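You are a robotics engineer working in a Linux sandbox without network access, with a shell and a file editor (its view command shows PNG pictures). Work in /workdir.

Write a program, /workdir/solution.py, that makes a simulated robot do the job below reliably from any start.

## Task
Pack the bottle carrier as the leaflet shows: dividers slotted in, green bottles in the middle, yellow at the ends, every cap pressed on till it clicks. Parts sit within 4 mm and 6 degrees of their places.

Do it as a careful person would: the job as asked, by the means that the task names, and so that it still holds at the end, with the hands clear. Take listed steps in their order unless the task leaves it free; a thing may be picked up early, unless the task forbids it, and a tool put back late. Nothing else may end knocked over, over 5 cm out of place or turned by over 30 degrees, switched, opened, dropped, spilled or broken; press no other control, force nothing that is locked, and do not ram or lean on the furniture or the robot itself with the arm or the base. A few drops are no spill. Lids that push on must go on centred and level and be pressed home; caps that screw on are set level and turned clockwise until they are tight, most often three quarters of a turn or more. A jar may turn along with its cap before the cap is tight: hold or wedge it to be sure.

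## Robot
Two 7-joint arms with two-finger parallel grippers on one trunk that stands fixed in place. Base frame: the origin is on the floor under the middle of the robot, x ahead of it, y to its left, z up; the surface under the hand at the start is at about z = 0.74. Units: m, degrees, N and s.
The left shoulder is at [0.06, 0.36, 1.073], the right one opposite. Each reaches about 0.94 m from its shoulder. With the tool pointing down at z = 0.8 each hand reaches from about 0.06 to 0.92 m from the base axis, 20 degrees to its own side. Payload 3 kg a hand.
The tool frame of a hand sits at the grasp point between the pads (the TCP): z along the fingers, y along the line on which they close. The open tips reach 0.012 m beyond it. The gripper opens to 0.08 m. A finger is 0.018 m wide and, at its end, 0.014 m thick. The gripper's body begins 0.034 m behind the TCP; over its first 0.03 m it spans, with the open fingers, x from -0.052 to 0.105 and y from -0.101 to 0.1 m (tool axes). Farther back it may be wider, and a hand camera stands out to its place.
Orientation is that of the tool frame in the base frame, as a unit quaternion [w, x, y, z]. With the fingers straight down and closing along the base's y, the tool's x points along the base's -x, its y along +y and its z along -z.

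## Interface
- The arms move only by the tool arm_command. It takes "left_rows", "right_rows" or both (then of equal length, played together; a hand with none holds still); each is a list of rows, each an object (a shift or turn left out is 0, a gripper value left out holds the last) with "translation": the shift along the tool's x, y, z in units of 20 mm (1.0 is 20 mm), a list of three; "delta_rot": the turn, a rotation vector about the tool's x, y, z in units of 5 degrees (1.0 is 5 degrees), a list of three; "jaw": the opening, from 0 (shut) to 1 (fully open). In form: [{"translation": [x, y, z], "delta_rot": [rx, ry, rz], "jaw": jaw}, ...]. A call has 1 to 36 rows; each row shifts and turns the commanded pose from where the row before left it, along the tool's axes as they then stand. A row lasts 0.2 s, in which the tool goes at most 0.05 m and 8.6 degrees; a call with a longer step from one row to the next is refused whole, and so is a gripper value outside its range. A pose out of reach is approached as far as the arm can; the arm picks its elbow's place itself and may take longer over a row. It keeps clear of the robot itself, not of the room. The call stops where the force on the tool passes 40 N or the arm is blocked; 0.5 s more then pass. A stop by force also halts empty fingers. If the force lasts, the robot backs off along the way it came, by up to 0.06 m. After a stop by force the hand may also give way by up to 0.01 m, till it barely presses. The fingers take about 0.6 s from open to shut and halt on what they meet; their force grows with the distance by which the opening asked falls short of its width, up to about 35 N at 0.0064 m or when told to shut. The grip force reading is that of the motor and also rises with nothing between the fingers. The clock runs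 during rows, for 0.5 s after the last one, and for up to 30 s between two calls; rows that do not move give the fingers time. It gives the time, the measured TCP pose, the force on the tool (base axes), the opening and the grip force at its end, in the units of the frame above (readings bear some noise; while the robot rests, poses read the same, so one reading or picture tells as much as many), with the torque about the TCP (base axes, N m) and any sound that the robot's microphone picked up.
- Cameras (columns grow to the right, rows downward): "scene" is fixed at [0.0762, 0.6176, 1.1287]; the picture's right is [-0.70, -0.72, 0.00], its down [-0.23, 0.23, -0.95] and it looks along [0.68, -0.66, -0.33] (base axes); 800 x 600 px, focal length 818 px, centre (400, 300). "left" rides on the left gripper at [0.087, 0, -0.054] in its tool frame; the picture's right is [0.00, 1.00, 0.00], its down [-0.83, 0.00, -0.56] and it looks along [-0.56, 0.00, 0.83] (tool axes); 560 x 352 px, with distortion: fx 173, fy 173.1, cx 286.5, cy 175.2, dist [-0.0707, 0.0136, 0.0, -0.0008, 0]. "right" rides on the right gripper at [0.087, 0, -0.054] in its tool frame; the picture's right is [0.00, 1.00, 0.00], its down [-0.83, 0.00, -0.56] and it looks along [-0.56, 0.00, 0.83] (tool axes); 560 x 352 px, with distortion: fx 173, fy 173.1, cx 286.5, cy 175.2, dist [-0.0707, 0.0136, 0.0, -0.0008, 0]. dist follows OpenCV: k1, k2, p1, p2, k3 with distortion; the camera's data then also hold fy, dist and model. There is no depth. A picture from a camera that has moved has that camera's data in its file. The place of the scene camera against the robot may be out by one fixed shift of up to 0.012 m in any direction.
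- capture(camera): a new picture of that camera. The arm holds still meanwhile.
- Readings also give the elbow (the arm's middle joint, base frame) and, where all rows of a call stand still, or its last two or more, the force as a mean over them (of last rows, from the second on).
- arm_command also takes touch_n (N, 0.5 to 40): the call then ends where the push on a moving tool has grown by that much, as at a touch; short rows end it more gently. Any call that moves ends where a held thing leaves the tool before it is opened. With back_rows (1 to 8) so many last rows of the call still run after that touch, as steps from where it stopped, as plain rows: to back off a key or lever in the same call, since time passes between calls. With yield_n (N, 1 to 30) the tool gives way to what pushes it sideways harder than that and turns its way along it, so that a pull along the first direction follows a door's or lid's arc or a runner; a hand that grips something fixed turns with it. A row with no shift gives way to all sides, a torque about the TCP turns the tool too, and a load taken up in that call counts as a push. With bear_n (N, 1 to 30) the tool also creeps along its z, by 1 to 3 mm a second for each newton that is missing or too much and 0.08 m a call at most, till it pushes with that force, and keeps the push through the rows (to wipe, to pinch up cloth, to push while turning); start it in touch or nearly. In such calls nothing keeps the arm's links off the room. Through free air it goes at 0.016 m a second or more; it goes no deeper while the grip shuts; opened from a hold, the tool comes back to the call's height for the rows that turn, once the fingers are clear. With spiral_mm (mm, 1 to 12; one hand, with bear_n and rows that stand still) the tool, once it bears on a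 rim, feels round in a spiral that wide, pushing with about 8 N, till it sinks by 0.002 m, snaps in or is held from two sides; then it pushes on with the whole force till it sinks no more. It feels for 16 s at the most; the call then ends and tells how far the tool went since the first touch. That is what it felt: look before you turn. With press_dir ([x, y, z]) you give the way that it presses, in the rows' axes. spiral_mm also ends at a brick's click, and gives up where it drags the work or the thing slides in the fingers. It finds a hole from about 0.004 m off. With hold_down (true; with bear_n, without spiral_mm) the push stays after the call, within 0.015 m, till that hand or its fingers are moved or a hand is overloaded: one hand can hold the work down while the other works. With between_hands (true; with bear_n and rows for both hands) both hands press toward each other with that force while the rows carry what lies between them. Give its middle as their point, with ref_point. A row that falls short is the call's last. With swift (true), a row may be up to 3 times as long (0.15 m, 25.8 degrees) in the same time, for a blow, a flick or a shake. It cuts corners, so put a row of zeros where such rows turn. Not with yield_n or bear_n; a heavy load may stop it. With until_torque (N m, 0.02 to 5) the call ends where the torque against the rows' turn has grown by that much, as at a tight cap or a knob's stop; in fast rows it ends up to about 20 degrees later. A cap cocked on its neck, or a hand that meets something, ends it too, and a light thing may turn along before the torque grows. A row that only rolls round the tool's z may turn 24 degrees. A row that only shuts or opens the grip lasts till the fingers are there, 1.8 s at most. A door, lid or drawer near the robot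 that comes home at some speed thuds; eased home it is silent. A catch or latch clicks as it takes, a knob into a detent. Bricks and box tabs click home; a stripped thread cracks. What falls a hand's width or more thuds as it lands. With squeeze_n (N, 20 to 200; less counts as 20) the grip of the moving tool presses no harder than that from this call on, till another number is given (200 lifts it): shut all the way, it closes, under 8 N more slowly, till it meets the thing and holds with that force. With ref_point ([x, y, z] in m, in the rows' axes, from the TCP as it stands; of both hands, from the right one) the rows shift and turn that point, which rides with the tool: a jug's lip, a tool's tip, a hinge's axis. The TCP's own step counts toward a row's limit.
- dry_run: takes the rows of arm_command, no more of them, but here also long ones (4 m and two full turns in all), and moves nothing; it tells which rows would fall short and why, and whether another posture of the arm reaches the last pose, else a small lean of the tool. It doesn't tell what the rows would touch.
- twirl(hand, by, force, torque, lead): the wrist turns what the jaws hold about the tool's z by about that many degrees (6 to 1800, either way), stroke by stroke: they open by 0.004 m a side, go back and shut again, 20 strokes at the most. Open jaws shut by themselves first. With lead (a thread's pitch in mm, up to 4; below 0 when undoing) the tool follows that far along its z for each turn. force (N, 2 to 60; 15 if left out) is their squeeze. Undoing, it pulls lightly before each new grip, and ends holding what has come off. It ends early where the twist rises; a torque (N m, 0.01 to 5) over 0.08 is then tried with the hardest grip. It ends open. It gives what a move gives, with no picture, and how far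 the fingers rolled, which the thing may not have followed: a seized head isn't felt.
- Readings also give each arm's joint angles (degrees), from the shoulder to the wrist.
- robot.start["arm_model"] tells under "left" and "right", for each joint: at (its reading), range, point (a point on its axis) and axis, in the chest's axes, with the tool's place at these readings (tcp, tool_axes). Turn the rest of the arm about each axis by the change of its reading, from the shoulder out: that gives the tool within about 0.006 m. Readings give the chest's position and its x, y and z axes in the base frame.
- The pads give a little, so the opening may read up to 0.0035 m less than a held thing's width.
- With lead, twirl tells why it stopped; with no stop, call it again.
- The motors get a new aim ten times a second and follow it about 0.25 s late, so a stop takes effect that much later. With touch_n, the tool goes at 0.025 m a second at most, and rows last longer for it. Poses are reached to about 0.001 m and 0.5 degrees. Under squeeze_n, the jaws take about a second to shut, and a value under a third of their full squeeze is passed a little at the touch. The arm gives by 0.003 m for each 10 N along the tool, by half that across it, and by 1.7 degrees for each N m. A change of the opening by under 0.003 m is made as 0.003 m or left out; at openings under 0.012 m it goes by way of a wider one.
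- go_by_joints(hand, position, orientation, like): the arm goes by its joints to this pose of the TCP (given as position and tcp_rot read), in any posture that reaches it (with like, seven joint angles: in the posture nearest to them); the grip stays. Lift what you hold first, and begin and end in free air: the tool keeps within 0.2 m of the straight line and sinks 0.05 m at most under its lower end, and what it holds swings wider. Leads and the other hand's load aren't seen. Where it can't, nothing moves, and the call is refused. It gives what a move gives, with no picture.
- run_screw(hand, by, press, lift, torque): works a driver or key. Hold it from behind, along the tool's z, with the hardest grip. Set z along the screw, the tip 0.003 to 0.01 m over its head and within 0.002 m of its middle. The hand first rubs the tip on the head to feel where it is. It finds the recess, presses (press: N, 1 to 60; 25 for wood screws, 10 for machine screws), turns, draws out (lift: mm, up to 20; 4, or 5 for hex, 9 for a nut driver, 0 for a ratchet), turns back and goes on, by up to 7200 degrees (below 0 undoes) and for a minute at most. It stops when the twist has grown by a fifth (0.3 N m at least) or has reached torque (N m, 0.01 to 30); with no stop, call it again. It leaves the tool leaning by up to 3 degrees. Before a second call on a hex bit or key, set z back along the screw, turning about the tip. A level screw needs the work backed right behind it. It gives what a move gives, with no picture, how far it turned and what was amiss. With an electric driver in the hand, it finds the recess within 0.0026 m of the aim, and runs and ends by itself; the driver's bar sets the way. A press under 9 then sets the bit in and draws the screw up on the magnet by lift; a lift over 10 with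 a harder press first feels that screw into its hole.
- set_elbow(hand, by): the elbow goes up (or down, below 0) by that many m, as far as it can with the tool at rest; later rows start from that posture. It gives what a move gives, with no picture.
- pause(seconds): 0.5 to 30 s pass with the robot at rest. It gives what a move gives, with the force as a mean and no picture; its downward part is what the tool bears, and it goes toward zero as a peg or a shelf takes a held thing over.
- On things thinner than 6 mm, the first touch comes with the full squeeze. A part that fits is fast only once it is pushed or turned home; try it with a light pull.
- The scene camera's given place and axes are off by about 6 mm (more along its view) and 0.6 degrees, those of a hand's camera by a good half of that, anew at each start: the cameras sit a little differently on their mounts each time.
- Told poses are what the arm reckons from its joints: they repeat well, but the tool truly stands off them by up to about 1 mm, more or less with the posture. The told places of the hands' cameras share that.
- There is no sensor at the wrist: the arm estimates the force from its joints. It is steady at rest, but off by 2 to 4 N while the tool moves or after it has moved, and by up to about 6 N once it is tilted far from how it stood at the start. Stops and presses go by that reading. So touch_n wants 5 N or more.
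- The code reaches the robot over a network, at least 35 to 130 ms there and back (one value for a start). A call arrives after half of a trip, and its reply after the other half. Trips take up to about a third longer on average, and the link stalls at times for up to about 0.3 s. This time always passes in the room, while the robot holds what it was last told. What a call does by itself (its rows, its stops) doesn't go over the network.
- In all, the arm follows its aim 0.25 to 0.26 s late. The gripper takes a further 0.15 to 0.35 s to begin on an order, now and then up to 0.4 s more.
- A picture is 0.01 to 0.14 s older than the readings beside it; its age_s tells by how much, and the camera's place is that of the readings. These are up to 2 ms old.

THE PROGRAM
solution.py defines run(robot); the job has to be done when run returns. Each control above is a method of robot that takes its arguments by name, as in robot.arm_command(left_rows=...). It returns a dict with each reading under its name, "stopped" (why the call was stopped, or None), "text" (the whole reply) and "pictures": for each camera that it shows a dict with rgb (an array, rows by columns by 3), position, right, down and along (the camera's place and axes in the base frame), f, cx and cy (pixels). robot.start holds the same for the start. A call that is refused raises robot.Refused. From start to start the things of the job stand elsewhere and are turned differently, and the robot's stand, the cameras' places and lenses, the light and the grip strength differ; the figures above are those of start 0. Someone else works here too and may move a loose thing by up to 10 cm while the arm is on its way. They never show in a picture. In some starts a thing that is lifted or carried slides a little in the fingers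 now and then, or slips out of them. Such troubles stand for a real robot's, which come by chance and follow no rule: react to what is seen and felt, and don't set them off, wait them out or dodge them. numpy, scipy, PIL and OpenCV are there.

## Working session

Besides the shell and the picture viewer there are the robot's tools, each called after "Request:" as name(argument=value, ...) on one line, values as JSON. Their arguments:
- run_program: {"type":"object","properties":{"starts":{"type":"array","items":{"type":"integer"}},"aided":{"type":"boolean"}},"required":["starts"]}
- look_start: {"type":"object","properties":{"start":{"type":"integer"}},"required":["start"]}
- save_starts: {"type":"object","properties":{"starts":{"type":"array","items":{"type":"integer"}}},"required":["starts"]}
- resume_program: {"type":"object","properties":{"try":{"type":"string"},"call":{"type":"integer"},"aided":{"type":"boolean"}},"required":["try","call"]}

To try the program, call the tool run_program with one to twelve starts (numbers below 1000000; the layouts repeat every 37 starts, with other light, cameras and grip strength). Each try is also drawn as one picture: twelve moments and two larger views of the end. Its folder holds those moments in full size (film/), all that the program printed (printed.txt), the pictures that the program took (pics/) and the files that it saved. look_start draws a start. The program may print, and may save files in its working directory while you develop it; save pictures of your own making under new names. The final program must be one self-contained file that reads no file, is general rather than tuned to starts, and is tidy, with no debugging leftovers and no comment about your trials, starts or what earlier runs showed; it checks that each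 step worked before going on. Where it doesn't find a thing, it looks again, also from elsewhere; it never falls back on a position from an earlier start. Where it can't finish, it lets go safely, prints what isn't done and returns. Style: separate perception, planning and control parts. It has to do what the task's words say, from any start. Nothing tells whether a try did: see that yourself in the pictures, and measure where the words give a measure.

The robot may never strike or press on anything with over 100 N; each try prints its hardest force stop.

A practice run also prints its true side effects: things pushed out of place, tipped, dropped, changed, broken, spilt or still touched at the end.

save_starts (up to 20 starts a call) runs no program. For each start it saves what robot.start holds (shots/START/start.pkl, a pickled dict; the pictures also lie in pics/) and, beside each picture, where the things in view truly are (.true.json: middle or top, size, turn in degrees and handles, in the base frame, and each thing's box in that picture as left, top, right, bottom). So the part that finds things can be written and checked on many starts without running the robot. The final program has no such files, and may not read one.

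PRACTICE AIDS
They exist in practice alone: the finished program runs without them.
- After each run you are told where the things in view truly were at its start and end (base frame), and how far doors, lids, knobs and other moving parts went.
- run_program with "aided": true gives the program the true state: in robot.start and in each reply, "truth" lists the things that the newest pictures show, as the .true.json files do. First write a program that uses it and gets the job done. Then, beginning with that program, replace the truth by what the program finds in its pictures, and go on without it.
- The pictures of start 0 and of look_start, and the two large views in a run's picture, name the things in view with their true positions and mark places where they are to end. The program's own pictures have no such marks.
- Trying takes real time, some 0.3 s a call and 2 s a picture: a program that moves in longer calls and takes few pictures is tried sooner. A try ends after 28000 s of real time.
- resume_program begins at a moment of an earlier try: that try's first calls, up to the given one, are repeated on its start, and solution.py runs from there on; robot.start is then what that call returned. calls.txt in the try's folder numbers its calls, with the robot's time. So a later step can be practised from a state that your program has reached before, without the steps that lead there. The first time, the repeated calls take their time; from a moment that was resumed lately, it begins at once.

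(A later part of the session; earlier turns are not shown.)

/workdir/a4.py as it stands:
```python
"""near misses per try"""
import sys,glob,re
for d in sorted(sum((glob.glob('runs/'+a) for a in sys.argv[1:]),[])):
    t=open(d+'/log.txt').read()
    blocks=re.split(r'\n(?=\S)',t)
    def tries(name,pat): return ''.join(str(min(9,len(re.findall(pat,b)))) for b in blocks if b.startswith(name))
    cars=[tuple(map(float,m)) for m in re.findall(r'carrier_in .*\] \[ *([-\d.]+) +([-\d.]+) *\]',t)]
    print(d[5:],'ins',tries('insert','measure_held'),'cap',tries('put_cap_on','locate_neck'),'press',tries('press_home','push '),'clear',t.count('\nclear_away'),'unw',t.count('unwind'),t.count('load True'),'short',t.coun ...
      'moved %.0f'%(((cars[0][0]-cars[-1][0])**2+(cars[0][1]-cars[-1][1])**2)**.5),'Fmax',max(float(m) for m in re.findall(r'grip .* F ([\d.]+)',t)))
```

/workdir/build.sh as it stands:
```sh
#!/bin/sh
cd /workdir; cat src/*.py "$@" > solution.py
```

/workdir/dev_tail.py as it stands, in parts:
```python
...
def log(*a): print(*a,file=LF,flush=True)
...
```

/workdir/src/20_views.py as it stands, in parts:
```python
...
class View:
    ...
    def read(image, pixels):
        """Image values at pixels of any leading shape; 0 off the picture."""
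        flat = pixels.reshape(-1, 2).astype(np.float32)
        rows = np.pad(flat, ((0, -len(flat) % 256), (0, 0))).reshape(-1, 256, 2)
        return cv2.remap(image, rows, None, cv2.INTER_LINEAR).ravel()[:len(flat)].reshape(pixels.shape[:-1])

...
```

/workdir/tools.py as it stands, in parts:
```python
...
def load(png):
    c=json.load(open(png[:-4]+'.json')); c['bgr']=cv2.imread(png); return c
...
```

```bash
cd /workdir && ./build.sh dev_tail.py && cp -r src src_bak_040
```

```text
(no output)
```

Request:
run_program(starts=[112,113,114,115,116,117,118,119], aided=true)

```text
start 112: the program ran to its end; ended at 993 s after 482 calls; force stops 0; side effects: none; picture: runs/041_start112/film.png
truly, at the start (base frame, m): long divider middle [0.846, -0.032, 0.773], turned -91.0 degrees; short divider middle [0.744, -0.029, 0.773], turned -91.0 degrees; short divider middle [0.778, -0.03, 0.773], turned -91.0 degrees; short divider middle [0.812, -0.031, 0.773], turned -91.0 degrees; refill bottle middle [0.68, 0.212, 0.809], turned 120.0 degrees; refill bottle middle [0.753, 0.11, 0.809], turned -54.0 degrees; refill bottle middle [0.679, 0.328, 0.809], turned 11.0 degrees; refill bottle middle [0.781, 0.319, 0.809], turned 74.0 degrees; refill bottle middle [0.651, -0.185, 0.809], turned 105.0 degrees; refill bottle middle [0.731, -0.179, 0.809], turned 149.0 degrees; refill bottle middle [0.67, -0.324, 0.809], turned -171.0 degrees; refill bottle middle [0.837, -0.188, 0.809], turned -104.0 degrees; bottle cap middle [0.418, 0.046, 0.751], turned -67.0 degrees; bottle cap middle [0.527, 0.166, 0.751], turned -153.0 degrees; bottle cap middle [0.541, 0.26, 0.751], turned 128.0 degrees; bottle cap middle [0.416, 0.316, 0.751],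 turned 46.0 degrees
truly, at the end (base frame, m): long divider middle [0.624, -0.001, 0.772], turned -90.0 degrees; short divider middle [0.624, 0.051, 0.772], turned 0.0 degrees; short divider middle [0.624, -0.001, 0.772], turned 180.0 degrees; refill bottle middle [0.598, 0.025, 0.813], turned 90.0 degrees; refill bottle middle [0.599, 0.078, 0.813], turned -40.0 degrees; refill bottle middle [0.651, 0.078, 0.813], turned -19.0 degrees; refill bottle middle [0.651, 0.025, 0.813], turned 74.0 degrees; refill bottle middle [0.649, -0.077, 0.813], turned 104.0 degrees; refill bottle middle [0.649, -0.028, 0.813], turned 164.0 degrees; refill bottle middle [0.598, -0.028, 0.813], turned -171.0 degrees; refill bottle middle [0.597, -0.079, 0.813], turned -74.0 degrees; bottle cap middle [0.651, 0.025, 0.877], turned -22.0 degrees; bottle cap middle [0.598, 0.025, 0.877], turned -124.0 degrees; bottle cap middle [0.599, 0.078, 0.877], turned 143.0 degrees; bottle cap middle [0.651, 0.078, 0.877], turned -44.0 degrees; bottle cap middle [0.649, -0.077, 0.877], turned 84.0 degrees
The carrier is packed.
calls 482 looks 95

start 113: the program ran to its end; ended at 1033 s after 541 calls; force stops 0; side effects: none; picture: runs/041_start113/film.png
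truly, at the start (base frame, m): long divider middle [0.833, -0.024, 0.773], turned -89.0 degrees; short divider middle [0.731, -0.025, 0.773], turned -89.0 degrees; short divider middle [0.765, -0.025, 0.773], turned -89.0 degrees; short divider middle [0.799, -0.025, 0.773], turned -89.0 degrees; refill bottle middle [0.706, 0.13, 0.809], turned -91.0 degrees; refill bottle middle [0.807, 0.139, 0.809], turned -151.0 degrees; refill bottle middle [0.669, 0.236, 0.809], turned 44.0 degrees; refill bottle middle [0.823, 0.227, 0.809], turned 47.0 degrees; refill bottle middle [0.615, -0.226, 0.809], turned 85.0 degrees; refill bottle middle [0.747, -0.244, 0.809], turned 147.0 degrees; refill bottle middle [0.605, -0.352, 0.809], turned -146.0 degrees; refill bottle middle [0.706, -0.401, 0.809], turned -142.0 degrees; bottle cap middle [0.492, -0.005, 0.751], turned -139.0 degrees; bottle cap middle [0.576, 0.122, 0.751], turned -55.0 degrees; bottle cap middle [0.64, 0.148, 0.751], turned 96.0 degrees; bottle cap middle [0.452, 0.148, 0.751], turned -167.0 degrees
truly, at the end (base frame, m): long divider middle [0.641, -0.05, 0.772], turned -90.0 degrees; short divider middle [0.641, -0.102, 0.772], turned 180.0 degrees; short divider middle [0.641, 0.002, 0.772], turned 179.0 degrees; short divider middle [0.641, -0.05, 0.772], turned -180.0 degrees; refill bottle middle [0.616, -0.024, 0.813], turned -91.0 degrees; refill bottle middle [0.669, 0.027, 0.813], turned 178.0 degrees; refill bottle middle [0.616, 0.028, 0.813], turned 43.0 degrees; refill bottle middle [0.667, -0.024, 0.813], turned 21.0 degrees; refill bottle middle [0.666, -0.128, 0.813], turned 84.0 degrees; refill bottle middle [0.614, -0.076, 0.813], turned 131.0 degrees; refill bottle middle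 [0.666, -0.078, 0.813], turned -117.0 degrees; refill bottle middle [0.616, -0.128, 0.813], turned -145.0 degrees; bottle cap middle [0.667, -0.024, 0.877], turned -108.0 degrees; bottle cap middle [0.669, 0.027, 0.877], turned -116.0 degrees; bottle cap middle [0.616, -0.024, 0.877], turned 145.0 degrees; bottle cap middle [0.616, 0.028, 0.877], turned -138.0 degrees
!! call 73 look 27 in take: the long divider slipped out of the right hand
Looking again: the long divider slipped out of the right hand.
!! call 273 look 66 in take: the yellow bottle slipped out of the right hand
Looking again: the yellow bottle slipped out of the right hand.
!! call 455 look 100 in take: the cap is not where it was
Looking again: the cap is not where it was.
The carrier is packed.
calls 541 looks 120

start 114: the program ran to its end; ended at 1028 s after 531 calls; force stops 0; side effects: none; picture: runs/041_start114/film.png
truly, at the start (base frame, m): long divider middle [0.846, 0.001, 0.773], turned -87.0 degrees; short divider middle [0.744, -0.004, 0.773], turned -87.0 degrees; short divider middle [0.778, -0.002, 0.773], turned -87.0 degrees; short divider middle [0.812, 0.0, 0.773], turned -87.0 degrees; refill bottle middle [0.774, 0.119, 0.809], turned -117.0 degrees; refill bottle middle [0.735, 0.203, 0.809], turned -52.0 degrees; refill bottle middle [0.645, 0.324, 0.809], turned 23.0 degrees; refill bottle middle [0.811, 0.283, 0.809], turned 49.0 degrees; refill bottle middle [0.628, -0.192, 0.809], turned 113.0 degrees; refill bottle middle [0.824, -0.15, 0.809], turned 166.0 degrees; refill bottle middle [0.655, -0.286, 0.809], turned -153.0 degrees; refill bottle middle [0.815, -0.245, 0.809], turned -151.0 degrees; bottle cap middle [0.66, 0.192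, 0.751], turned 41.0 degrees; bottle cap middle [0.551, 0.212, 0.751], turned 110.0 degrees; bottle cap middle [0.442, 0.247, 0.751], turned -123.0 degrees; bottle cap middle [0.625, 0.254, 0.751], turned 103.0 degrees
truly, at the end (base frame, m): long divider middle [0.627, 0.001, 0.772], turned -90.0 degrees; short divider middle [0.627, -0.05, 0.772], turned -180.0 degrees; short divider middle [0.626, 0.053, 0.772], turned 0.0 degrees; short divider middle [0.626, 0.001, 0.772], turned 0.0 degrees; refill bottle middle [0.653, 0.027, 0.813], turned -131.0 degrees; refill bottle middle [0.652, 0.079, 0.813], turned -81.0 degrees; refill bottle middle [0.6, 0.08, 0.813], turned 24.0 degrees; refill bottle middle [0.6, 0.026, 0.813], turned 49.0 degrees; refill bottle middle [0.601, -0.078, 0.813], turned 142.0 degrees; refill bottle middle [0.653, -0.025, 0.813], turned -164.0 degrees; refill bottle middle [0.6, -0.026, 0.813], turned -123.0 degrees; refill bottle middle [0.653, -0.077, 0.813], turned -166.0 degrees; bottle cap middle [0.6, 0.026, 0.877], turned 89.0 degrees; bottle cap middle [0.6, 0.08, 0.877], turned 36.0 degrees; bottle cap middle [0.652, 0.079, 0.877], turned -107.0 degrees; bottle cap middle [0.653, 0.027, 0.877], turned 119.0 degrees
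The carrier is packed.
calls 531 looks 97

start 115: the program ran to its end; ended at 896 s after 466 calls; force stops 1, the hardest at 57 N; side effects: none; picture: runs/041_start115/film.png
truly, at the start (base frame, m): long divider middle [0.841, 0.002, 0.773], turned -66.0 degrees; short divider middle [0.748, -0.039, 0.773], turned -66.0 degrees; short divider middle [0.779, -0.025, 0.773], turned -66.0 degrees; short divider middle [0.81, -0.012, 0.773], turned -66.0 degrees; refill bottle middle [0.609, 0.191, 0.809], turned 99.0 degrees; refill bottle middle [0.707, 0.178, 0.809], turned -19.0 degrees; refill bottle middle [0.656, 0.322, 0.809], turned -20.0 degrees; refill bottle middle [0.823, 0.221, 0.809], turned 54.0 degrees; refill bottle middle [0.634, -0.161, 0.809], turned 93.0 degrees; refill bottle middle [0.723, -0.172, 0.809], turned 150.0 degrees; refill bottle middle [0.667, -0.296, 0.809], turned -143.0 degrees; refill bottle middle [0.843, -0.273, 0.809], turned -135.0 degrees; bottle cap middle [0.467, 0.072, 0.751], turned -153.0 degrees; bottle cap middle [0.546, 0.223, 0.751], turned 64.0 degrees; bottle cap middle [0.491, 0.256, 0.751], turned 112.0 degrees; bottle cap middle [0.552, 0.352, 0.751], turned -20.0 degrees
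truly, at the end (base frame, m): long divider middle [0.625, -0.001, 0.772], turned -90.0 degrees; short divider middle [0.626, -0.053, 0.772], turned 0.0 degrees; short divider middle [0.625, 0.051, 0.772], turned 0.0 degrees; short divider middle [0.625, 0.0, 0.772], turned -180.0 degrees; refill bottle middle [0.651, 0.025, 0.813], turned 84.0 degrees; refill bottle middle [0.6, 0.078, 0.813], turned -19.0 degrees; refill bottle middle [0.65, 0.075, 0.813], turned -19.0 degrees; refill bottle middle [0.599, 0.026, 0.813], turned 24.0 degrees; refill bottle middle [0.6, -0.08, 0.813], turned 123.0 degrees; refill bottle middle [0.6, -0.028, 0.813], turned -180.0 degrees; refill bottle middle [0.651, -0.027, 0.813], turned -144.0 degrees; refill bottle middle [0.651, -0.08, 0.813], turned -105.0 degrees; bottle cap middle [0.599, 0.026, 0.877], turned -167.0 degrees; bottle cap middle [0.65, 0.075, 0.877], turned 79.0 degrees; bottle cap middle [0.651, 0.025, 0.877], turned 127.0 degrees; bottle cap middle [0.6, 0.078, 0.877], turned -109.0 degrees
The carrier is packed.
calls 466 looks 88

start 116: the program ran to its end; ended at 1042 s after 518 calls; force stops 0; side effects: none; picture: runs/041_start116/film.png
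truly, at the start (base frame, m): long divider middle [0.867, -0.002, 0.773], turned -90.0 degrees; short divider middle [0.765, -0.001, 0.773], turned -90.0 degrees; short divider middle [0.799, -0.001, 0.773], turned -90.0 degrees; short divider middle [0.833, -0.002, 0.773], turned -90.0 degrees; refill bottle middle [0.63, 0.163, 0.809], turned 129.0 degrees; refill bottle middle [0.797, 0.118, 0.809], turned -28.0 degrees; refill bottle middle [0.808, 0.204, 0.809], turned -27.0 degrees; refill bottle middle [0.753, 0.294, 0.809], turned 68.0 degrees; refill bottle middle [0.632, -0.157, 0.809], turned 99.0 degrees; refill bottle middle [0.781, -0.137, 0.809], turned 159.0 degrees; refill bottle middle [0.637, -0.328, 0.809], turned -163.0 degrees; refill bottle middle [0.681, -0.248, 0.809], turned -92.0 degrees; bottle cap middle [0.481, 0.029, 0.751], turned -25.0 degrees; bottle cap middle [0.529, 0.106, 0.751], turned -138.0 degrees; bottle cap middle [0.513, 0.182, 0.751], turned 127.0 degrees; bottle cap middle [0.562, 0.396, 0.751], turned 15.0 degrees
truly, at the end (base frame, m): long divider middle [0.605, 0.0, 0.772], turned -90.0 degrees; short divider middle [0.605, 0.052, 0.772], turned 0.0 degrees; short divider middle [0.604, 0.0, 0.772], turned 0.0 degrees; refill bottle middle [0.58, 0.026, 0.813], turned 129.0 degrees; refill bottle middle [0.579, 0.077, 0.813], turned -88.0 degrees; refill bottle middle [0.631, 0.076, 0.813], turned -12.0 degrees; refill bottle middle [0.631, 0.025, 0.813], turned 68.0 degrees; refill bottle middle [0.578, -0.079, 0.813], turned 115.0 degrees; refill bottle middle [0.629, -0.027, 0.813], turned 144.0 degrees; refill bottle middle [0.577, -0.027, 0.813], turned -148.0 degrees; refill bottle middle [0.63,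 -0.078, 0.813], turned -107.0 degrees; bottle cap middle [0.631, 0.025, 0.877], turned -55.0 degrees; bottle cap middle [0.631, 0.076, 0.877], turned 177.0 degrees; bottle cap middle [0.58, 0.026, 0.877], turned 143.0 degrees; bottle cap middle [0.579, 0.077, 0.877], turned 15.0 degrees; bottle cap middle [0.577, -0.027, 0.877], turned -36.0 degrees
The carrier is packed.
calls 518 looks 98

start 117: the program ran to its end; ended at 1024 s after 542 calls; force stops 0; side effects: none; picture: runs/041_start117/film.png
truly, at the start (base frame, m): long divider middle [0.835, 0.01, 0.773], turned -89.0 degrees; short divider middle [0.733, 0.008, 0.773], turned -89.0 degrees; short divider middle [0.767, 0.008, 0.773], turned -89.0 degrees; short divider middle [0.801, 0.009, 0.773], turned -89.0 degrees; refill bottle middle [0.753, 0.11, 0.809], turned -86.0 degrees; refill bottle middle [0.703, 0.185, 0.809], turned 125.0 degrees; refill bottle middle [0.692, 0.31, 0.809], turned 37.0 degrees; refill bottle middle [0.788, 0.314, 0.809], turned 4.0 degrees; refill bottle middle [0.659, -0.203, 0.809], turned 126.0 degrees; refill bottle middle [0.836, -0.18, 0.809], turned 111.0 degrees; refill bottle middle [0.758, -0.187, 0.809], turned 175.0 degrees; refill bottle middle [0.782, -0.318, 0.809], turned -114.0 degrees; bottle cap middle [0.492, 0.132, 0.751], turned -151.0 degrees; bottle cap middle [0.564, 0.243, 0.751], turned 39.0 degrees; bottle cap middle [0.565, 0.149, 0.751], turned -171.0 degrees; bottle cap middle [0.476, 0.28, 0.751], turned 123.0 degrees
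truly, at the end (base frame, m): long divider middle [0.625, -0.018, 0.772], turned -90.0 degrees; short divider middle [0.625, -0.07, 0.772], turned -180.0 degrees; short divider middle [0.625, -0.018, 0.772], turned -180.0 degrees; refill bottle middle [0.649, 0.009, 0.813], turned -71.0 degrees; refill bottle middle [0.65, 0.061, 0.813], turned 126.0 degrees; refill bottle middle [0.598, 0.06, 0.813], turned 33.0 degrees; refill bottle middle [0.599, 0.009, 0.813], turned -26.0 degrees; refill bottle middle [0.6, -0.097, 0.813], turned 126.0 degrees; refill bottle middle [0.65, -0.045, 0.813], turned 148.0 degrees; refill bottle middle [0.6, -0.045, 0.813], turned 175.0 degrees; refill bottle middle [0.65, -0.095, 0.813], turned -115.0 degrees; bottle cap middle [0.649, 0.009, 0.877], turned -136.0 degrees; bottle cap middle [0.65, 0.061, 0.877], turned 54.0 degrees; bottle cap middle [0.599, 0.009, 0.877], turned -141.0 degrees; bottle cap middle [0.598, 0.06, 0.877], turned 138.0 degrees; bottle cap middle [0.65, -0.045, 0.877], turned 126.0 degrees
!! call 217 look 52 in take: the green bottle slipped out of the right hand
Looking again: the green bottle slipped out of the right hand.
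!! call 519 look 102 in inspect: a cap is not seen on its bottle
Looking again: a cap is not seen on its bottle.
The carrier is packed.
calls 542 looks 113

start 118: the program ran to its end; ended at 1018 s after 513 calls; force stops 0; side effects: none; picture: runs/041_start118/film.png
truly, at the start (base frame, m): long divider middle [0.85, -0.018, 0.773], turned -99.0 degrees; short divider middle [0.749, -0.002, 0.773], turned -99.0 degrees; short divider middle [0.783, -0.007, 0.773], turned -99.0 degrees; short divider middle [0.817, -0.012, 0.773], turned -99.0 degrees; refill bottle middle [0.634, 0.2, 0.809], turned -125.0 degrees; refill bottle middle [0.803, 0.161, 0.809], turned 66.0 degrees; refill bottle middle [0.687, 0.275, 0.809], turned 9.0 degrees; refill bottle middle [0.759, 0.298, 0.809], turned 67.0 degrees; refill bottle middle [0.74, -0.116, 0.809], turned 93.0 degrees; refill bottle middle [0.65, -0.169, 0.809], turned 146.0 degrees; refill bottle middle [0.643, -0.272, 0.809], turned 155.0 degrees; refill bottle middle [0.817, -0.177, 0.809], turned -147.0 degrees; bottle cap middle [0.472, 0.116, 0.751], turned 23.0 degrees; bottle cap middle [0.52, 0.05, 0.751], turned 170.0 degrees; bottle cap middle [0.401, 0.202, 0.751], turned 74.0 degrees; bottle cap middle [0.441, 0.319, 0.751], turned -56.0 degrees
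truly, at the end (base frame, m): long divider middle [0.624, 0.0, 0.772], turned -90.0 degrees; short divider middle [0.624, -0.051, 0.772], turned -180.0 degrees; short divider middle [0.624, 0.052, 0.772], turned 0.0 degrees; short divider middle [0.623, 0.001, 0.772], turned -180.0 degrees; refill bottle middle [0.65, 0.028, 0.813], turned -125.0 degrees; refill bottle middle [0.597, 0.08, 0.813], turned 37.0 degrees; refill bottle middle [0.65, 0.078, 0.813], turned 9.0 degrees; refill bottle middle [0.599, 0.026, 0.813], turned 67.0 degrees; refill bottle middle [0.599, -0.079, 0.813], turned 109.0 degrees; refill bottle middle [0.599, -0.026, 0.813], turned 146.0 degrees; refill bottle middle [0.65, -0.026, 0.813], turned 140.0 degrees; refill bottle middle [0.651, -0.075, 0.813], turned -117.0 degrees; bottle cap middle [0.65, 0.028, 0.877], turned 23.0 degrees; bottle cap middle [0.599, 0.026, 0.877], turned 126.0 degrees; bottle cap middle [0.65, 0.078, 0.877], turned 105.0 degrees; bottle cap middle [0.597, 0.08, 0.877], turned -54.0 degrees
The carrier is packed.
calls 513 looks 96

start 119: the program ran to its end; ended at 949 s after 486 calls; force stops 0; side effects: none; picture: runs/041_start119/film.png
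truly, at the start (base frame, m): long divider middle [0.853, -0.049, 0.773], turned -77.0 degrees; short divider middle [0.753, -0.072, 0.773], turned -77.0 degrees; short divider middle [0.786, -0.065, 0.773], turned -77.0 degrees; short divider middle [0.819, -0.057, 0.773], turned -77.0 degrees; refill bottle middle [0.757, 0.106, 0.809], turned -63.0 degrees; refill bottle middle [0.783, 0.188, 0.809], turned -40.0 degrees; refill bottle middle [0.614, 0.316, 0.809], turned 22.0 degrees; refill bottle middle [0.751, 0.336, 0.809], turned 14.0 degrees; refill bottle middle [0.666, -0.176, 0.809], turned 75.0 degrees; refill bottle middle [0.765, -0.203, 0.809], turned 4.0 degrees; refill bottle middle [0.647, -0.315, 0.809], turned -160.0 degrees; refill bottle middle [0.812, -0.312, 0.809], turned -125.0 degrees; bottle cap middle [0.539, 0.004, 0.751], turned -170.0 degrees; bottle cap middle [0.526, 0.129, 0.751], turned 23.0 degrees; bottle cap middle [0.561, 0.239, 0.751], turned -118.0 degrees; bottle cap middle [0.382, 0.321, 0.751], turned -167.0 degrees
truly, at the end (base frame, m): long divider middle [0.658, 0.001, 0.772], turned -90.0 degrees; short divider middle [0.659, -0.051, 0.772], turned 180.0 degrees; short divider middle [0.659, 0.053, 0.772], turned 0.0 degrees; short divider middle [0.659, 0.001, 0.772], turned 180.0 degrees; refill bottle middle [0.684, 0.028, 0.813], turned -48.0 degrees; refill bottle middle [0.686, 0.08, 0.813], turned -25.0 degrees; refill bottle middle [0.632, 0.08, 0.813], turned 7.0 degrees; refill bottle middle [0.633, 0.027, 0.813], turned -1.0 degrees; refill bottle middle [0.632, -0.077, 0.813], turned 90.0 degrees; refill bottle middle [0.686, -0.025, 0.813], turned 34.0 degrees; refill bottle middle [0.633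, -0.024, 0.813], turned -161.0 degrees; refill bottle middle [0.684, -0.075, 0.813], turned -126.0 degrees; bottle cap middle [0.684, 0.028, 0.877], turned 144.0 degrees; bottle cap middle [0.633, 0.027, 0.877], turned 23.0 degrees; bottle cap middle [0.632, 0.08, 0.877], turned -108.0 degrees; bottle cap middle [0.686, 0.08, 0.877], turned 103.0 degrees
!! call 291 look 63 in take: the cap is not where it was
Looking again: the cap is not where it was.
The carrier is packed.
calls 486 looks 98
```

```bash
cd /workdir; python3 a4.py '041*'; echo; grep -n "passed its limit" -B16 -A5 runs/041_start115/log.txt | cut -c1-250; echo ======; grep -n "^inspect" -A60 runs/041_start117/log.txt | grep -v "  look" | cut -c1-200
```

```text
041_start112 ins 111111111111 cap 11111111 press 11111111 clear 1 unw 2 0 short 0 lost 2 moved 18 Fmax 29.3
041_start113 ins 111111111111 cap 11121111 press 11111111 clear 0 unw 1 0 short 0 lost 1 moved 1 Fmax 31.4
041_start114 ins 111111111111 cap 11171211 press 11111111 clear 1 unw 2 0 short 0 lost 0 moved 16 Fmax 23.4
041_start115 ins 111111111111 cap 11111111 press 11111111 clear 0 unw 0 0 short 0 lost 0 moved 17 Fmax 34.4
041_start116 ins 111111111111 cap 31111111 press 11111111 clear 3 unw 1 0 short 0 lost 0 moved 37 Fmax 30.5
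041_start117 ins 111111111111 cap 41111211 press 11111111 clear 0 unw 0 0 short 0 lost 1 moved 26 Fmax 41.4
041_start118 ins 111111111111 cap 11111211 press 11111111 clear 2 unw 0 0 short 0 lost 1 moved 19 Fmax 40.3
041_start119 ins 111111111111 cap 11111111 press 11111111 clear 0 unw 1 1 short 0 lost 0 moved 16 Fmax 38.3

275-deliver [call 365] left seat:cap[-26.  78.]
276-put_cap_on [call 365] left seat:cap[-26.  78.] yaw -135 lean 0
277-  look 73 call 367 left [598.7  74.7 924.8] yaw -134 j 41 held[15] true-believed [ 0.3  0.  -0.3] tilt 0 (0.2)
278-    measure_held cap sup 0.79 n 37 weak 0.20 v [ 1.6  0.2 -1.1  0.3] change(tool) [-1.1  0.1  0.7] turn [-0.  0.  0.] true-est [0.9 1.1 1. ] dyaw -64.5
279-    locate_neck sup 1.00 n 17 weak 1.00 v [1.2 2.5] true-est [ 0.2  0.3 -0.5] dyaw 71.0
280-    call 372 t=727.5 left {'touch_n': 7.0} at [599.   78.  883.8] F [-0.7 -0.5 -0.3] w 0.0288 ["stopped in row 14 (left hand): touch 
281-    push 7.0 left 1.0 side [-0.4 -0.5]
282-press_home [call 374] left seat:cap[-26.  78.] [0.6 0.1 0.9]
283-    call 378 t=736.0 left {'touch_n': 30.0} at [602.   76.  900.7] F [-1.1 -2.1  2.8] w 0.0 ['heard: snap', "stopped in row 12 (left hand): touch snap
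284-    push 30.0 left 1.7 side [ 3.2 -1.7]
285-take [call 379] opt(0.0,-1,yaw 60,lean 0) cap[ 495.4 -194. ]
286-  look 74 call 382 right [ 494.6 -193.9  925. ] yaw 60 j 8
287-      moved [15] bottle cap [599.  75. 920.]->[599.  78. 877.] tilt 0 yaw -109.0
288-    locate cap True sup 1.00 n 18 weak 1.00 v [0.7 0.2] 
289-  look 75 call 384 right [ 496.2 -193.9  805.1] yaw 60 j 10
290-    locate cap True sup 0.94 n 17 weak 0.94 v [-0.2 -0.1] 
291:    call 386 t=754.2 right {'squeeze_n': 20} at [ 496.3 -192.9  757. ] F [0.9 0.2 0.9] w 0.0285 ['stops so far: 1, the hardest at 57 N', 'stopped in row 1 (right hand): the force on the tool passed its limit at 57 N (the readings are from after t
292-    grip cap w 0.0279 at [ 496.1 -192.9  756.9] F 33.8
293-deliver [call 388] right seat:cap[-26. -26.]
294-put_cap_on [call 388] right seat:cap[-26. -26.] yaw 45 lean 0
295-  look 76 call 390 right [598.3 -27.7 925.5] yaw 45 j 18
296-    measure_held cap sup 0.87 n 41 weak 0.40 v [ 1.2 -0.   0.1  0.5] change(tool) [-1.3 -0.  -0. ] turn [-0.   0.1  0. ] 
======
391:inspect [call 514]
393-      moved [14] bottle cap [597.   7. 919.]->[599.   9. 877.] tilt 0 yaw -141.0
395-    carrier_in sup 0.75 n 54 weak 0.38 v [ 0.7 -0.6  0.2] [623.8 -18.5] 0.4
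396-    seen_in_seat seat:cap[26. 26.] True sup 0.75 n 27 weak 0.67 v [-0.5  0.7]
397-    seen_in_seat seat:cap[-26.  26.] False sup 0.50 n 18 weak 0.28 v [1.3 0.8]
398-    seen_in_seat seat:cap[ 26. -26.] True sup 0.64 n 23 weak 0.44 v [-0.6 -0.2]
399-    seen_in_seat seat:cap[-26. -26.] True sup 0.56 n 20 weak 0.44 v [ 1.9 -0.2]
400-    seen_in_seat seat:cap[26. 78.] True sup 0.97 n 35 weak 0.94 v [0.5 0.6]
401-    seen_in_seat seat:cap[-26.  78.] True sup 0.83 n 30 weak 0.72 v [ 0.3 -0.1]
402-    seen_in_seat seat:cap[ 26. -78.] True sup 0.81 n 29 weak 0.61 v [-0.3  1.2]
403-    seen_in_seat seat:cap[-26. -78.] True sup 0.81 n 29 weak 0.61 v [ 0.9 -0. ]
404-!! call 519 look 102 in inspect: a cap is not seen on its bottle
405-survey [call 519]
414-    carrier_in sup 0.95 n 126 weak 0.50 v [ 0.8  0.6 -0. ] [624.6 -17.8] 0.3
415-    seen_in_seat seat:cap[-26.  26.] True sup 0.74 n 53 weak 0.44 v [0.7 0.3]
416-    read_scene missing [] carrier [624.6 -17.8] rack [774.   8.] -4.0 
417:inspect [call 537]
420-    carrier_in sup 0.72 n 55 weak 0.43 v [-0.4 -0.6  0. ] [624.2 -18.4] 0.4
421-    seen_in_seat seat:cap[26. 26.] True sup 0.78 n 28 weak 0.61 v [-0.9  0.7]
422-    seen_in_seat seat:cap[-26.  26.] True sup 0.72 n 26 weak 0.50 v [1.1 0.6]
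423-    seen_in_seat seat:cap[ 26. -26.] True sup 0.69 n 25 weak 0.61 v [-0.6 -0.1]
424-    seen_in_seat seat:cap[-26. -26.] True sup 0.67 n 24 weak 0.50 v [ 1.6 -0.2]
425-    seen_in_seat seat:cap[26. 78.] True sup 1.00 n 36 weak 1.00 v [0.1 0.6]
426-    seen_in_seat seat:cap[-26.  78.] True sup 0.94 n 34 weak 0.89 v [-0.3 -0.1]
427-    seen_in_seat seat:cap[ 26. -78.] True sup 0.75 n 27 weak 0.50 v [-0.3  1.5]
428-    seen_in_seat seat:cap[-26. -78.] True sup 0.89 n 32 weak 0.78 v [0.9 0.2]
429-calls 542 looks 113
```

```bash
cd /workdir && cat > a6.py <<'EOF'
"""the last true place of every listed thing, from the aided log"""
import sys,glob,pickle,numpy as np
for d in sorted(glob.glob('runs/'+sys.argv[1])):
    L=pickle.load(open(d+'/log.pkl','rb'))
    for k in range(len(L)-1,-1,-1):
        T=L[k][6]
        if T and sum('short' in x['name'] for x in T)==3: break
    lg=next(x for x in T if 'long' in x['name']); c=np.array(lg['centre'])
    print(d[5:],'look',k,'of',len(L)-1,[((np.array(x['centre'])-c)*1e3).round().tolist()+[x['tilt']] for x in T if 'short' in x['name']])
EOF
python3 a6.py '041*'
```

```text
041_start112 look 94 of 94 [[0.0, -52.0, 0.0, 0], [0.0, 52.0, 0.0, 0], [0.0, 0.0, 0.0, 0]]
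041_start113 look 119 of 119 [[0.0, -52.0, 0.0, 0], [0.0, 52.0, 0.0, 0], [0.0, 0.0, 0.0, 0]]
041_start114 look 96 of 96 [[0.0, -51.0, 0.0, 0], [-1.0, 52.0, 0.0, 0], [-1.0, 0.0, 0.0, 0]]
041_start115 look 87 of 87 [[1.0, -52.0, 0.0, 0], [0.0, 52.0, 0.0, 0], [0.0, 1.0, 0.0, 0]]
041_start116 look 97 of 97 [[0.0, -52.0, 0.0, 0], [0.0, 52.0, 0.0, 0], [-1.0, 0.0, 0.0, 0]]
041_start117 look 112 of 112 [[0.0, -52.0, 0.0, 0], [-1.0, 52.0, 0.0, 0], [0.0, 0.0, 0.0, 0]]
041_start118 look 95 of 95 [[0.0, -51.0, 0.0, 0], [0.0, 52.0, 0.0, 0], [-1.0, 1.0, 0.0, 0]]
041_start119 look 97 of 97 [[1.0, -52.0, 0.0, 0], [1.0, 52.0, 0.0, 0], [1.0, 0.0, 0.0, 0]]
```

```bash
cd /workdir && cat > a7.py <<'EOF'
"""caps that needed several tries"""
import sys,glob,re
for d in sorted(sum((glob.glob('runs/'+a) for a in sys.argv[1:]),[])):
    blocks=re.split(r'\n(?=\S)',open(d+'/log.txt').read())
    for b in blocks:
        if b.startswith('put_cap_on') and b.count('locate_neck')>1:
            print(d[5:],b.split('\n')[0])
            for t in b.split('\n  look')[1:]:
                g=lambda p:(re.search(p,t) or [0,''])[1]
                print('    look',g(r'^ (\d+)'),'held',g(r'measure_held cap (sup \S+)'),g(r'measure_held.*true-est (\[.*?\])'),'neck',g(r'locate_neck (sup \S+ n \d+)'),g(r'locate_neck.*true-est (\[.*?\])'),'at',g(r'touch_n.*? at (\[.*?\])'),'left',g(r'left ([-\d.]+ side.*)'))
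EOF
python3 a7.py '041*' '037*' '036*' '035*'
```

```text
035_start74 put_cap_on [call 358] left seat:cap[-26.  78.] yaw -45 lean 1
    look 86 held sup 0.85 [-0.4 -0.3 -0.4] neck sup 1.00 n 17 [-1.   0.1 -0.5] at [630.1  78.7 897.7] left 15.7 side [ 0.4 -0.4]
    look 87 held sup 0.87 [-0.4 -0.7  0.2] neck sup 0.88 n 15 [ 0.2 -0.2 -0.5] at [629.5  79.6 883.6] left 1.7 side [ 0.9 -0.6]
035_start74 put_cap_on [call 431] right seat:cap[-26. -78.] yaw 135 lean 0
    look 96 held sup 0.83  neck sup 0.82 n 14 [-0.8  0.7 -0.5] at [631.7 -78.1 898.2] left 15.5 side [0.1 0.4]
    look 97 held sup 0.79  neck sup 0.94 n 16 [ 0.1  0.9 -0.5] at [632.2 -79.5 899.5] left 16.7 side [0.5 0.1]
    look 98 held sup 0.83  neck sup 0.76 n 13 [-0.1  0.5 -0.5] at [631.  -77.9 883.9] left 1.2 side [ 0.8 -0.3]
035_start75 put_cap_on [call 411] left seat:cap[26. 26.] yaw -45 lean 0
    look 91 held sup 0.64 [ 0.  -0.5 -0.2] neck sup 0.94 n 16 [-1.   0.3 -0.5] at [649.6  26.5 897.1] left 15.5 side [-0.4 -0. ]
    look 92 held sup 0.62 [0.1 0.1 0.2] neck sup 1.00 n 17 [-0.6  0.5 -0.5] at [649.1  27.4 883.3] left 1.6 side [0.5 0.1]
035_start75 put_cap_on [call 441] right seat:cap[-26. -26.] yaw 45 lean 0
    look 95 held sup 0.81  neck sup 1.00 n 17 [-0.   0.4 -0.5] at [596.7 -26.8 897.7] left 15.8 side [0.8 0.8]
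    look 96 held sup 0.77  neck sup 1.00 n 17 [ 0.4  0.8 -0.5] at [594.6 -28.5 883.5] left 1.6 side [-0.1  0.4]
035_start75 put_cap_on [call 472] left seat:cap[-26.  26.] yaw -45 lean 0
    look 99 held sup 0.83 [ 0.1  0.5 -0.3] neck sup 1.00 n 17 [-0.1  0.4 -0.5] at [598.9  28.  898.4] left 16.6 side [ 1.4 -0.2]
    look 100 held sup 0.79 [-0.4  0.2 -0.2] neck sup 1.00 n 17 [ 0.2  0.4 -0.5] at [596.8  28.9 883.3] left 1.5 side [ 0.6 -0.2]
035_start80 put_cap_on [call 414] right seat:cap[-26. -26.] yaw 45 lean 0
    look 84 held sup 0.87  neck sup 1.00 n 17 [-0.4  0.1 -0.5] at [599.4 -45.3 897.9] left 15.9 side [0.8 0.6]
    look 85 held sup 0.85  neck sup 1.00 n 17 [-0.4 -0.1 -0.5] at [597.6 -46.8 883.6] left 1.6 side [-0.1 -0.2]
036_start83 put_cap_on [call 349] left seat:cap[26. 78.] yaw -136 lean 0
    look 73 held sup 0.77 [-0.6 -1.1  0.4] neck sup 1.00 n 17 [-0.7 -0.5 -0.5] at [670.   77.4 896.7] left 15.3 side [0.7 0.3]
    look 74 held sup 0.81 [-0.8 -1.  -0.1] neck sup 1.00 n 17 [-0.7 -0.9 -0.5] at [670.3  78.6 897.4] left 15.9 side [0.  0.2]
    look 75 held sup 0.77 [-1.2 -0.8  0.3] neck sup 1.00 n 17 [-0.6 -0.8 -0.5] at [669.   77.2 882.7] left 1.2 side [0.6 0.5]
037_start111 put_cap_on [call 369] right seat:cap[-26. -78.] yaw 44 lean 0
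    look 78 held sup 0.94  neck sup 0.88 n 15 [-1.2  0.7 -0.5] at [646.3 -61.3 897.1] left 15.5 side [-0.1  0.4]
    look 79 held sup 0.89  neck sup 0.71 n 12 [-1.2  0.8 -0.5] at [646.1 -62.1 883.1] left 1.5 side [0.6 0.6]
037_start88 put_cap_on [call 387] right seat:cap[ 26. -26.] yaw 45 lean 0
    look 89 held sup 0.94  neck sup 1.00 n 17 [-0.5 -0.9 -0.5] at [649.1 -75.7 897.2] left 15.2 side [1. 0.]
    look 90 held sup 0.89  neck sup 1.00 n 17 [-0.6 -0.9 -0.5] at [648.4 -75.8 883.3] left 1.3 side [0.9 0.7]
037_start91 put_cap_on [call 319] right seat:cap[-26. -78.] yaw 45 lean 0
    look 71 held sup 0.91  neck sup 0.59 n 10 [-1.   0.3 -0.5] at [597.6 -78.8 897.9] left 16.1 side [0.4 0.4]
    look 72 held sup 0.91  neck sup 0.65 n 11 [ 0.2  1.  -0.5] at [595.6 -80.1 898. ] left 16.1 side [0.4 0.7]
    look 73 held sup 0.89  neck sup 0.65 n 11 [-0.3  0.5 -0.5] at [597.8 -78.5 898.3] left 16.5 side [0.4 0. ]
    look 74 held sup 0.94  neck sup 0.71 n 12 [-0.   0.8 -0.5] at [595.4 -79.6 883.6] left 1.8 side [ 0.3 -0.2]
037_start91 put_cap_on [call 472] left seat:cap[-26.  26.] yaw -45 lean 0
    look 92 held sup 0.87 [-0.6  0.1  0.8] neck sup 1.00 n 17 [ 0.1 -0.5 -0.5] at [597.2  27.9 897.2] left 14.9 side [ 1.  -0.3]
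    look 93 held sup 0.89 [0.2 0.7 0.8] neck sup 1.00 n 17 [-0.2 -0.2  0.5] at [596.3  28.8 883.4] left 1.0 side [ 0.7 -0.1]
041_start113 put_cap_on [call 412] right seat:cap[ 26. -26.] yaw 45 lean 0
    look 94 held sup 0.89  neck sup 1.00 n 17 [-0.6 -0.3 -0.5] at [666.3 -77.8 897.6] left 16.0 side [0.4 0.5]
    look 95 held sup 0.94  neck sup 1.00 n 17 [-0.1  0.3 -0.5] at [665.4 -79.5 883.2] left 1.6 side [0.8 0.3]
041_start114 put_cap_on [call 374] left seat:cap[-26.  78.] yaw -134 lean 0
    look 75 held sup 0.89 [ 0.3 -0.1  1. ] neck sup 0.94 n 16 [-0.2 -0.5 -0.5] at [600.2  80.7 897.6] left 14.7 side [ 0.4 -0.4]
    look 76 held sup 0.91 [ 1.3 -0.5  1.4] neck sup 0.94 n 16 [ 0.  -0.7 -0.5] at [601.1  81.1 898.7] left 15.7 side [ 0.6 -1.2]
    look 77 held sup 0.89 [0.2 0.1 0.7] neck sup 1.00 n 17 [-0.2 -0.2 -0.5] at [599.6  79.3 897.9] left 14.9 side [ 0.6 -0.8]
    look 78 held sup 0.89 [ 0.2 -0.4  1.4] neck sup 0.94 n 16 [-0.4 -0.5 -0.5] at [601.3  80.6 898.9] left 15.8 side [-0.  -0.3]
    look 79 held sup 0.91 [-0.   0.4  1.4] neck sup 1.00 n 17 [-0.8 -0.3 -0.5] at [600.3  81.6 898. ] left 14.9 side [ 0.2 -0.7]
    look 80 held sup 0.89 [ 0.4 -0.8  0.6] neck sup 1.00 n 17 [-0.1 -0.7 -0.5] at [600.7  79.7 897.9] left 15.0 side [ 0.5 -0.5]
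    look 81 held sup 0.91 [0.7 0.  1.1] neck sup 0.94 n 16 [-0.2 -0.4 -0.5] at [599.6  81.3 883.1] left 0.2 side [ 1.  -0.1]
041_start114 put_cap_on [call 465] left seat:cap[26. 26.] yaw -44 lean 0
    look 87 held sup 0.66 [ 0.3 -0.6  0.5] neck sup 1.00 n 17 [ 0.4 -1.2 -0.5] at [652.3  28.9 898. ] left 15.5 side [0.8 0. ]
    look 88 held sup 0.68 [-0.2 -0.5  1.2] neck sup 0.94 n 16 [ 0.7 -1.3 -0.5] at [650.6  30.4 883.3] left 0.5 side [0.3 0.5]
041_start116 put_cap_on [call 338] right seat:cap[ 26. -78.] yaw 45 lean 0
    look 72 held sup 0.89  neck sup 0.76 n 13 [-0.  -0.3 -0.5] at [628.2 -79.9 897.7] left 15.5 side [ 0.3 -0. ]
    look 73 held sup 0.89  neck sup 0.76 n 13 [-0.  -0.1 -0.5] at [627.  -80.8 898.7] left 16.5 side [-0.   0.2]
    look 74 held sup 0.89  neck sup 0.76 n 13 [ 0.  -0.5 -0.5] at [629.4 -78.4 883.4] left 1.2 side [0.7 0.5]
041_start117 put_cap_on [call 320] right seat:cap[-26. -78.] yaw 45 lean 0
    look 75 held sup 0.81  neck sup 0.71 n 12 [ 0.4 -0.  -0.5] at [598.9 -97.  897.5] left 16.1 side [0.7 0.4]
    look 76 held sup 0.79  neck sup 0.65 n 11 [ 0.8 -0.2 -0.5] at [597.5 -98.1 897.3] left 16.0 side [0.5 0.1]
    look 77 held sup 0.83  neck sup 0.59 n 10 [ 0.2  0.  -0.5] at [599.2 -96.6 897.7] left 16.4 side [-0.1  0. ]
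    look 78 held sup 0.85  neck sup 0.53 n 9 [ 0.5 -0.  -0.5] at [598.  -96.8 883.1] left 1.9 side [1.1 0.1]
041_start117 put_cap_on [call 450] right seat:cap[-26. -26.] yaw 45 lean 0
    look 93 held sup 0.85  neck sup 1.00 n 17 [ 0.1 -0.6 -0.5] at [600.5 -45.  898.6] left 16.9 side [1.3 0.2]
    look 94 held sup 0.83  neck sup 0.94 n 16 [ 0.1 -0.6 -0.5] at [599.4 -45.5 883.7] left 2.1 side [0.9 0.5]
041_start118 put_cap_on [call 443] right seat:cap[-26. -26.] yaw 45 lean 0
    look 86 held sup 0.91  neck sup 1.00 n 17 [-1.2 -0.  -0.5] at [600.1 -25.  898.4] left 16.3 side [0.7 0.8]
    look 87 held sup 0.89  neck sup 1.00 n 17 [-1.2 -0.1 -0.5] at [599.1 -26.2 883.7] left 1.6 side [0.5 0.4]
```

```bash
cd /workdir && sed -n 383,388p runs/041_start115/calls.txt; cat > e13.py <<'EOF'
def run(robot):
    robot.start['pictures']={h:robot.capture(camera=h)['pictures'][h] for h in ('left','right')} if False else None
    r=robot.start
    def go(rows,**o):
        global last
        last=robot.arm_command(right_rows=rows,**o); return last
    def tell(s): 
        print(s,round(last['t'],1),np.array(last['right_position'])*1e3,last['right_gripper_width'],last['right_ft_force'],(last['stopped'] or '')[:90])
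    print(r['right_position'],r['right_gripper_width'])
    go([{'jaw':0.0}],squeeze_n=20); tell('same')
    rng=np.random.default_rng(0)
    for method in ('one','two'):
        hits=[]
        for k in range(24):
            go([{'jaw':0.047/0.08}])
            d=(1,2,3)[k%3]*(-1)**k
            go([{'translation':[0,d/20,0]}])
            n=0
            if method=='two':
                go([{'jaw':0.032/0.08,'translation':[1e-3,0,0]}]+[{'translation':[1e-3*(-1)**i,0,0]} for i in range(5)],touch_n=8); n+=bool(last['stopped'])
                if last['stopped'] and 'limit' in last['stopped']: tell('first')
            go([{'jaw':0.0,'translation':[1e-3,0,0]}]+[{'translation':[1e-3*(-1)**i,0,0]} for i in range(6)],squeeze_n=20,touch_n=8); n+=bool(last['stopped'])
            if last['stopped'] and 'limit' in last['stopped']: tell('shut')
            go([{'jaw':0.0}],squeeze_n=200)
            hits.append(f'{d}:{n}')
        print(method,*hits); tell('end')
EOF
./build.sh e13.py
```

```text
383 750.3 s arm_command
384 750.3 s capture
385 752.8 s arm_command
386 754.2 s arm_command
387 755.9 s arm_command
388 759.0 s arm_command
```

Request:
resume_program(try="041_start115", call=385)

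```text
start 115: the program ran to its end; ended at 1081 s after 217 calls; force stops 1, the hardest at 57 N; side effects: bc cap5 is still touched; picture: runs/042_start115/film.png
truly, at the start (base frame, m): long divider middle [0.841, 0.002, 0.773], turned -66.0 degrees; short divider middle [0.748, -0.039, 0.773], turned -66.0 degrees; short divider middle [0.779, -0.025, 0.773], turned -66.0 degrees; short divider middle [0.81, -0.012, 0.773], turned -66.0 degrees; refill bottle middle [0.609, 0.191, 0.809], turned 99.0 degrees; refill bottle middle [0.707, 0.178, 0.809], turned -19.0 degrees; refill bottle middle [0.656, 0.322, 0.809], turned -20.0 degrees; refill bottle middle [0.823, 0.221, 0.809], turned 54.0 degrees; refill bottle middle [0.634, -0.161, 0.809], turned 93.0 degrees; refill bottle middle [0.723, -0.172, 0.809], turned 150.0 degrees; refill bottle middle [0.667, -0.296, 0.809], turned -143.0 degrees; refill bottle middle [0.843, -0.273, 0.809], turned -135.0 degrees; bottle cap middle [0.467, 0.072, 0.751], turned -153.0 degrees; bottle cap middle [0.546, 0.223, 0.751], turned 64.0 degrees; bottle cap middle [0.491, 0.256, 0.751], turned 112.0 degrees; bottle cap middle [0.552, 0.352, 0.751], turned -20.0 degrees
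truly, at the end (base frame, m): long divider middle [0.625, -0.001, 0.772], turned -90.0 degrees; short divider middle [0.625, -0.053, 0.772], turned 0.0 degrees; short divider middle [0.625, 0.051, 0.772], turned 0.0 degrees; short divider middle [0.625, 0.0, 0.772], turned -180.0 degrees; refill bottle middle [0.651, 0.025, 0.813], turned 84.0 degrees; refill bottle middle [0.599, 0.078, 0.813], turned -19.0 degrees; refill bottle middle [0.65, 0.075, 0.813], turned -19.0 degrees; refill bottle middle [0.599, 0.026, 0.813], turned 24.0 degrees; refill bottle middle [0.599, -0.08, 0.813], turned 123.0 degrees; refill bottle middle [0.599, -0.028, 0.813], turned -180.0 degrees; refill bottle middle [0.65, -0.028, 0.813], turned -144.0 degrees; refill bottle middle [0.651, -0.08, 0.813], turned -105.0 degrees; bottle cap middle [0.467, 0.072, 0.751], turned -153.0 degrees; bottle cap middle [0.65, 0.075, 0.877], turned 79.0 degrees; bottle cap middle [0.491, 0.256, 0.751], turned 112.0 degrees; bottle cap middle [0.599, 0.078, 0.877], turned -109.0 degrees
[0.4956, -0.1935, 0.7567] 0.0471
same 754.2 [ 495.9 -193.2  756.9] 0.0285 [-0.3, 0.5, 1.9] stopped in row 1 (right hand): the force on the tool passed its limit at 57 N (the reading
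one 1:0 -2:0 3:0 -1:0 2:0 -3:0 1:0 -2:0 3:0 -1:0 2:0 -3:0 1:0 -2:0 3:0 -1:0 2:0 -3:0 1:0 -2:0 3:0 -1:0 2:0 -3:0
end 897.1 [ 496.2 -193.   757.3] 0.0282 [-0.7, 0.2, 1.3] 
two 1:0 -2:0 3:0 -1:0 2:0 -3:0 1:0 -2:0 3:0 -1:0 2:0 -3:0 1:0 -2:0 3:0 -1:0 2:0 -3:0 1:0 -2:0 3:0 -1:0 2:0 -3:0
end 1080.6 [ 495.6 -192.9  757.3] 0.0279 [0.4, 0.6, 1.3]
```

```bash
cd /workdir && cat > e13.py <<'EOF'
def run(robot):
    def go(rows,**o):
        last=robot.arm_command(right_rows=rows,**o)
        print(rows,round(last['t'],1),np.array(last['right_position'])*1e3,last['right_gripper_width'],last['right_ft_force'],(last['stopped'] or '')[:90])
    go([{'jaw':0.032/0.08},{'jaw':0.0}],squeeze_n=20)
    go([{'jaw':0.0}],squeeze_n=200)
EOF
./build.sh e13.py
```

```text
(no output)
```

Request:
resume_program(try="041_start115", call=385)

```text
start 115: the program ran to its end; ended at 756 s after 2 calls; force stops 0; side effects: bc cap5 is still touched; picture: runs/043_start115/film.png
truly, at the start (base frame, m): long divider middle [0.841, 0.002, 0.773], turned -66.0 degrees; short divider middle [0.748, -0.039, 0.773], turned -66.0 degrees; short divider middle [0.779, -0.025, 0.773], turned -66.0 degrees; short divider middle [0.81, -0.012, 0.773], turned -66.0 degrees; refill bottle middle [0.609, 0.191, 0.809], turned 99.0 degrees; refill bottle middle [0.707, 0.178, 0.809], turned -19.0 degrees; refill bottle middle [0.656, 0.322, 0.809], turned -20.0 degrees; refill bottle middle [0.823, 0.221, 0.809], turned 54.0 degrees; refill bottle middle [0.634, -0.161, 0.809], turned 93.0 degrees; refill bottle middle [0.723, -0.172, 0.809], turned 150.0 degrees; refill bottle middle [0.667, -0.296, 0.809], turned -143.0 degrees; refill bottle middle [0.843, -0.273,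 0.809], turned -135.0 degrees; bottle cap middle [0.467, 0.072, 0.751], turned -153.0 degrees; bottle cap middle [0.546, 0.223, 0.751], turned 64.0 degrees; bottle cap middle [0.491, 0.256, 0.751], turned 112.0 degrees; bottle cap middle [0.552, 0.352, 0.751], turned -20.0 degrees
truly, at the end (base frame, m): refill bottle middle [0.651, 0.025, 0.813], turned 84.0 degrees; refill bottle middle [0.599, 0.078, 0.813], turned -19.0 degrees; refill bottle middle [0.65, 0.075, 0.813], turned -19.0 degrees; refill bottle middle [0.599, 0.026, 0.813], turned 24.0 degrees; refill bottle middle [0.599, -0.08, 0.813], turned 123.0 degrees; refill bottle middle [0.599, -0.028, 0.813], turned -180.0 degrees; refill bottle middle [0.65, -0.028, 0.813], turned -144.0 degrees; refill bottle middle [0.651, -0.08, 0.813], turned -105.0 degrees; bottle cap middle [0.467, 0.072, 0.751], turned -153.0 degrees; bottle cap middle [0.65, 0.075, 0.877], turned 79.0 degrees; bottle cap middle [0.491, 0.256, 0.751], turned 112.0 degrees; bottle cap middle [0.599, 0.078, 0.877], turned -109.0 degrees; bottle cap middle [0.481, -0.126, 0.751], turned 70.0 degrees; bottle cap middle [0.496, -0.193, 0.751], turned 91.0 degrees; bottle cap middle [0.651, -0.08, 0.877], turned -19.0 degrees; bottle cap middle [0.599, -0.08, 0.877], turned 78.0 degrees
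[{'jaw': 0.4}, {'jaw': 0.0}] 754.6 [ 495.6 -193.3  756.6] 0.0288 [0.1, 0.8, 0.1] 
[{'jaw': 0.0}] 755.8 [ 495.6 -193.3  756.6] 0.0288 [0.0, 0.8, 0.1]
```

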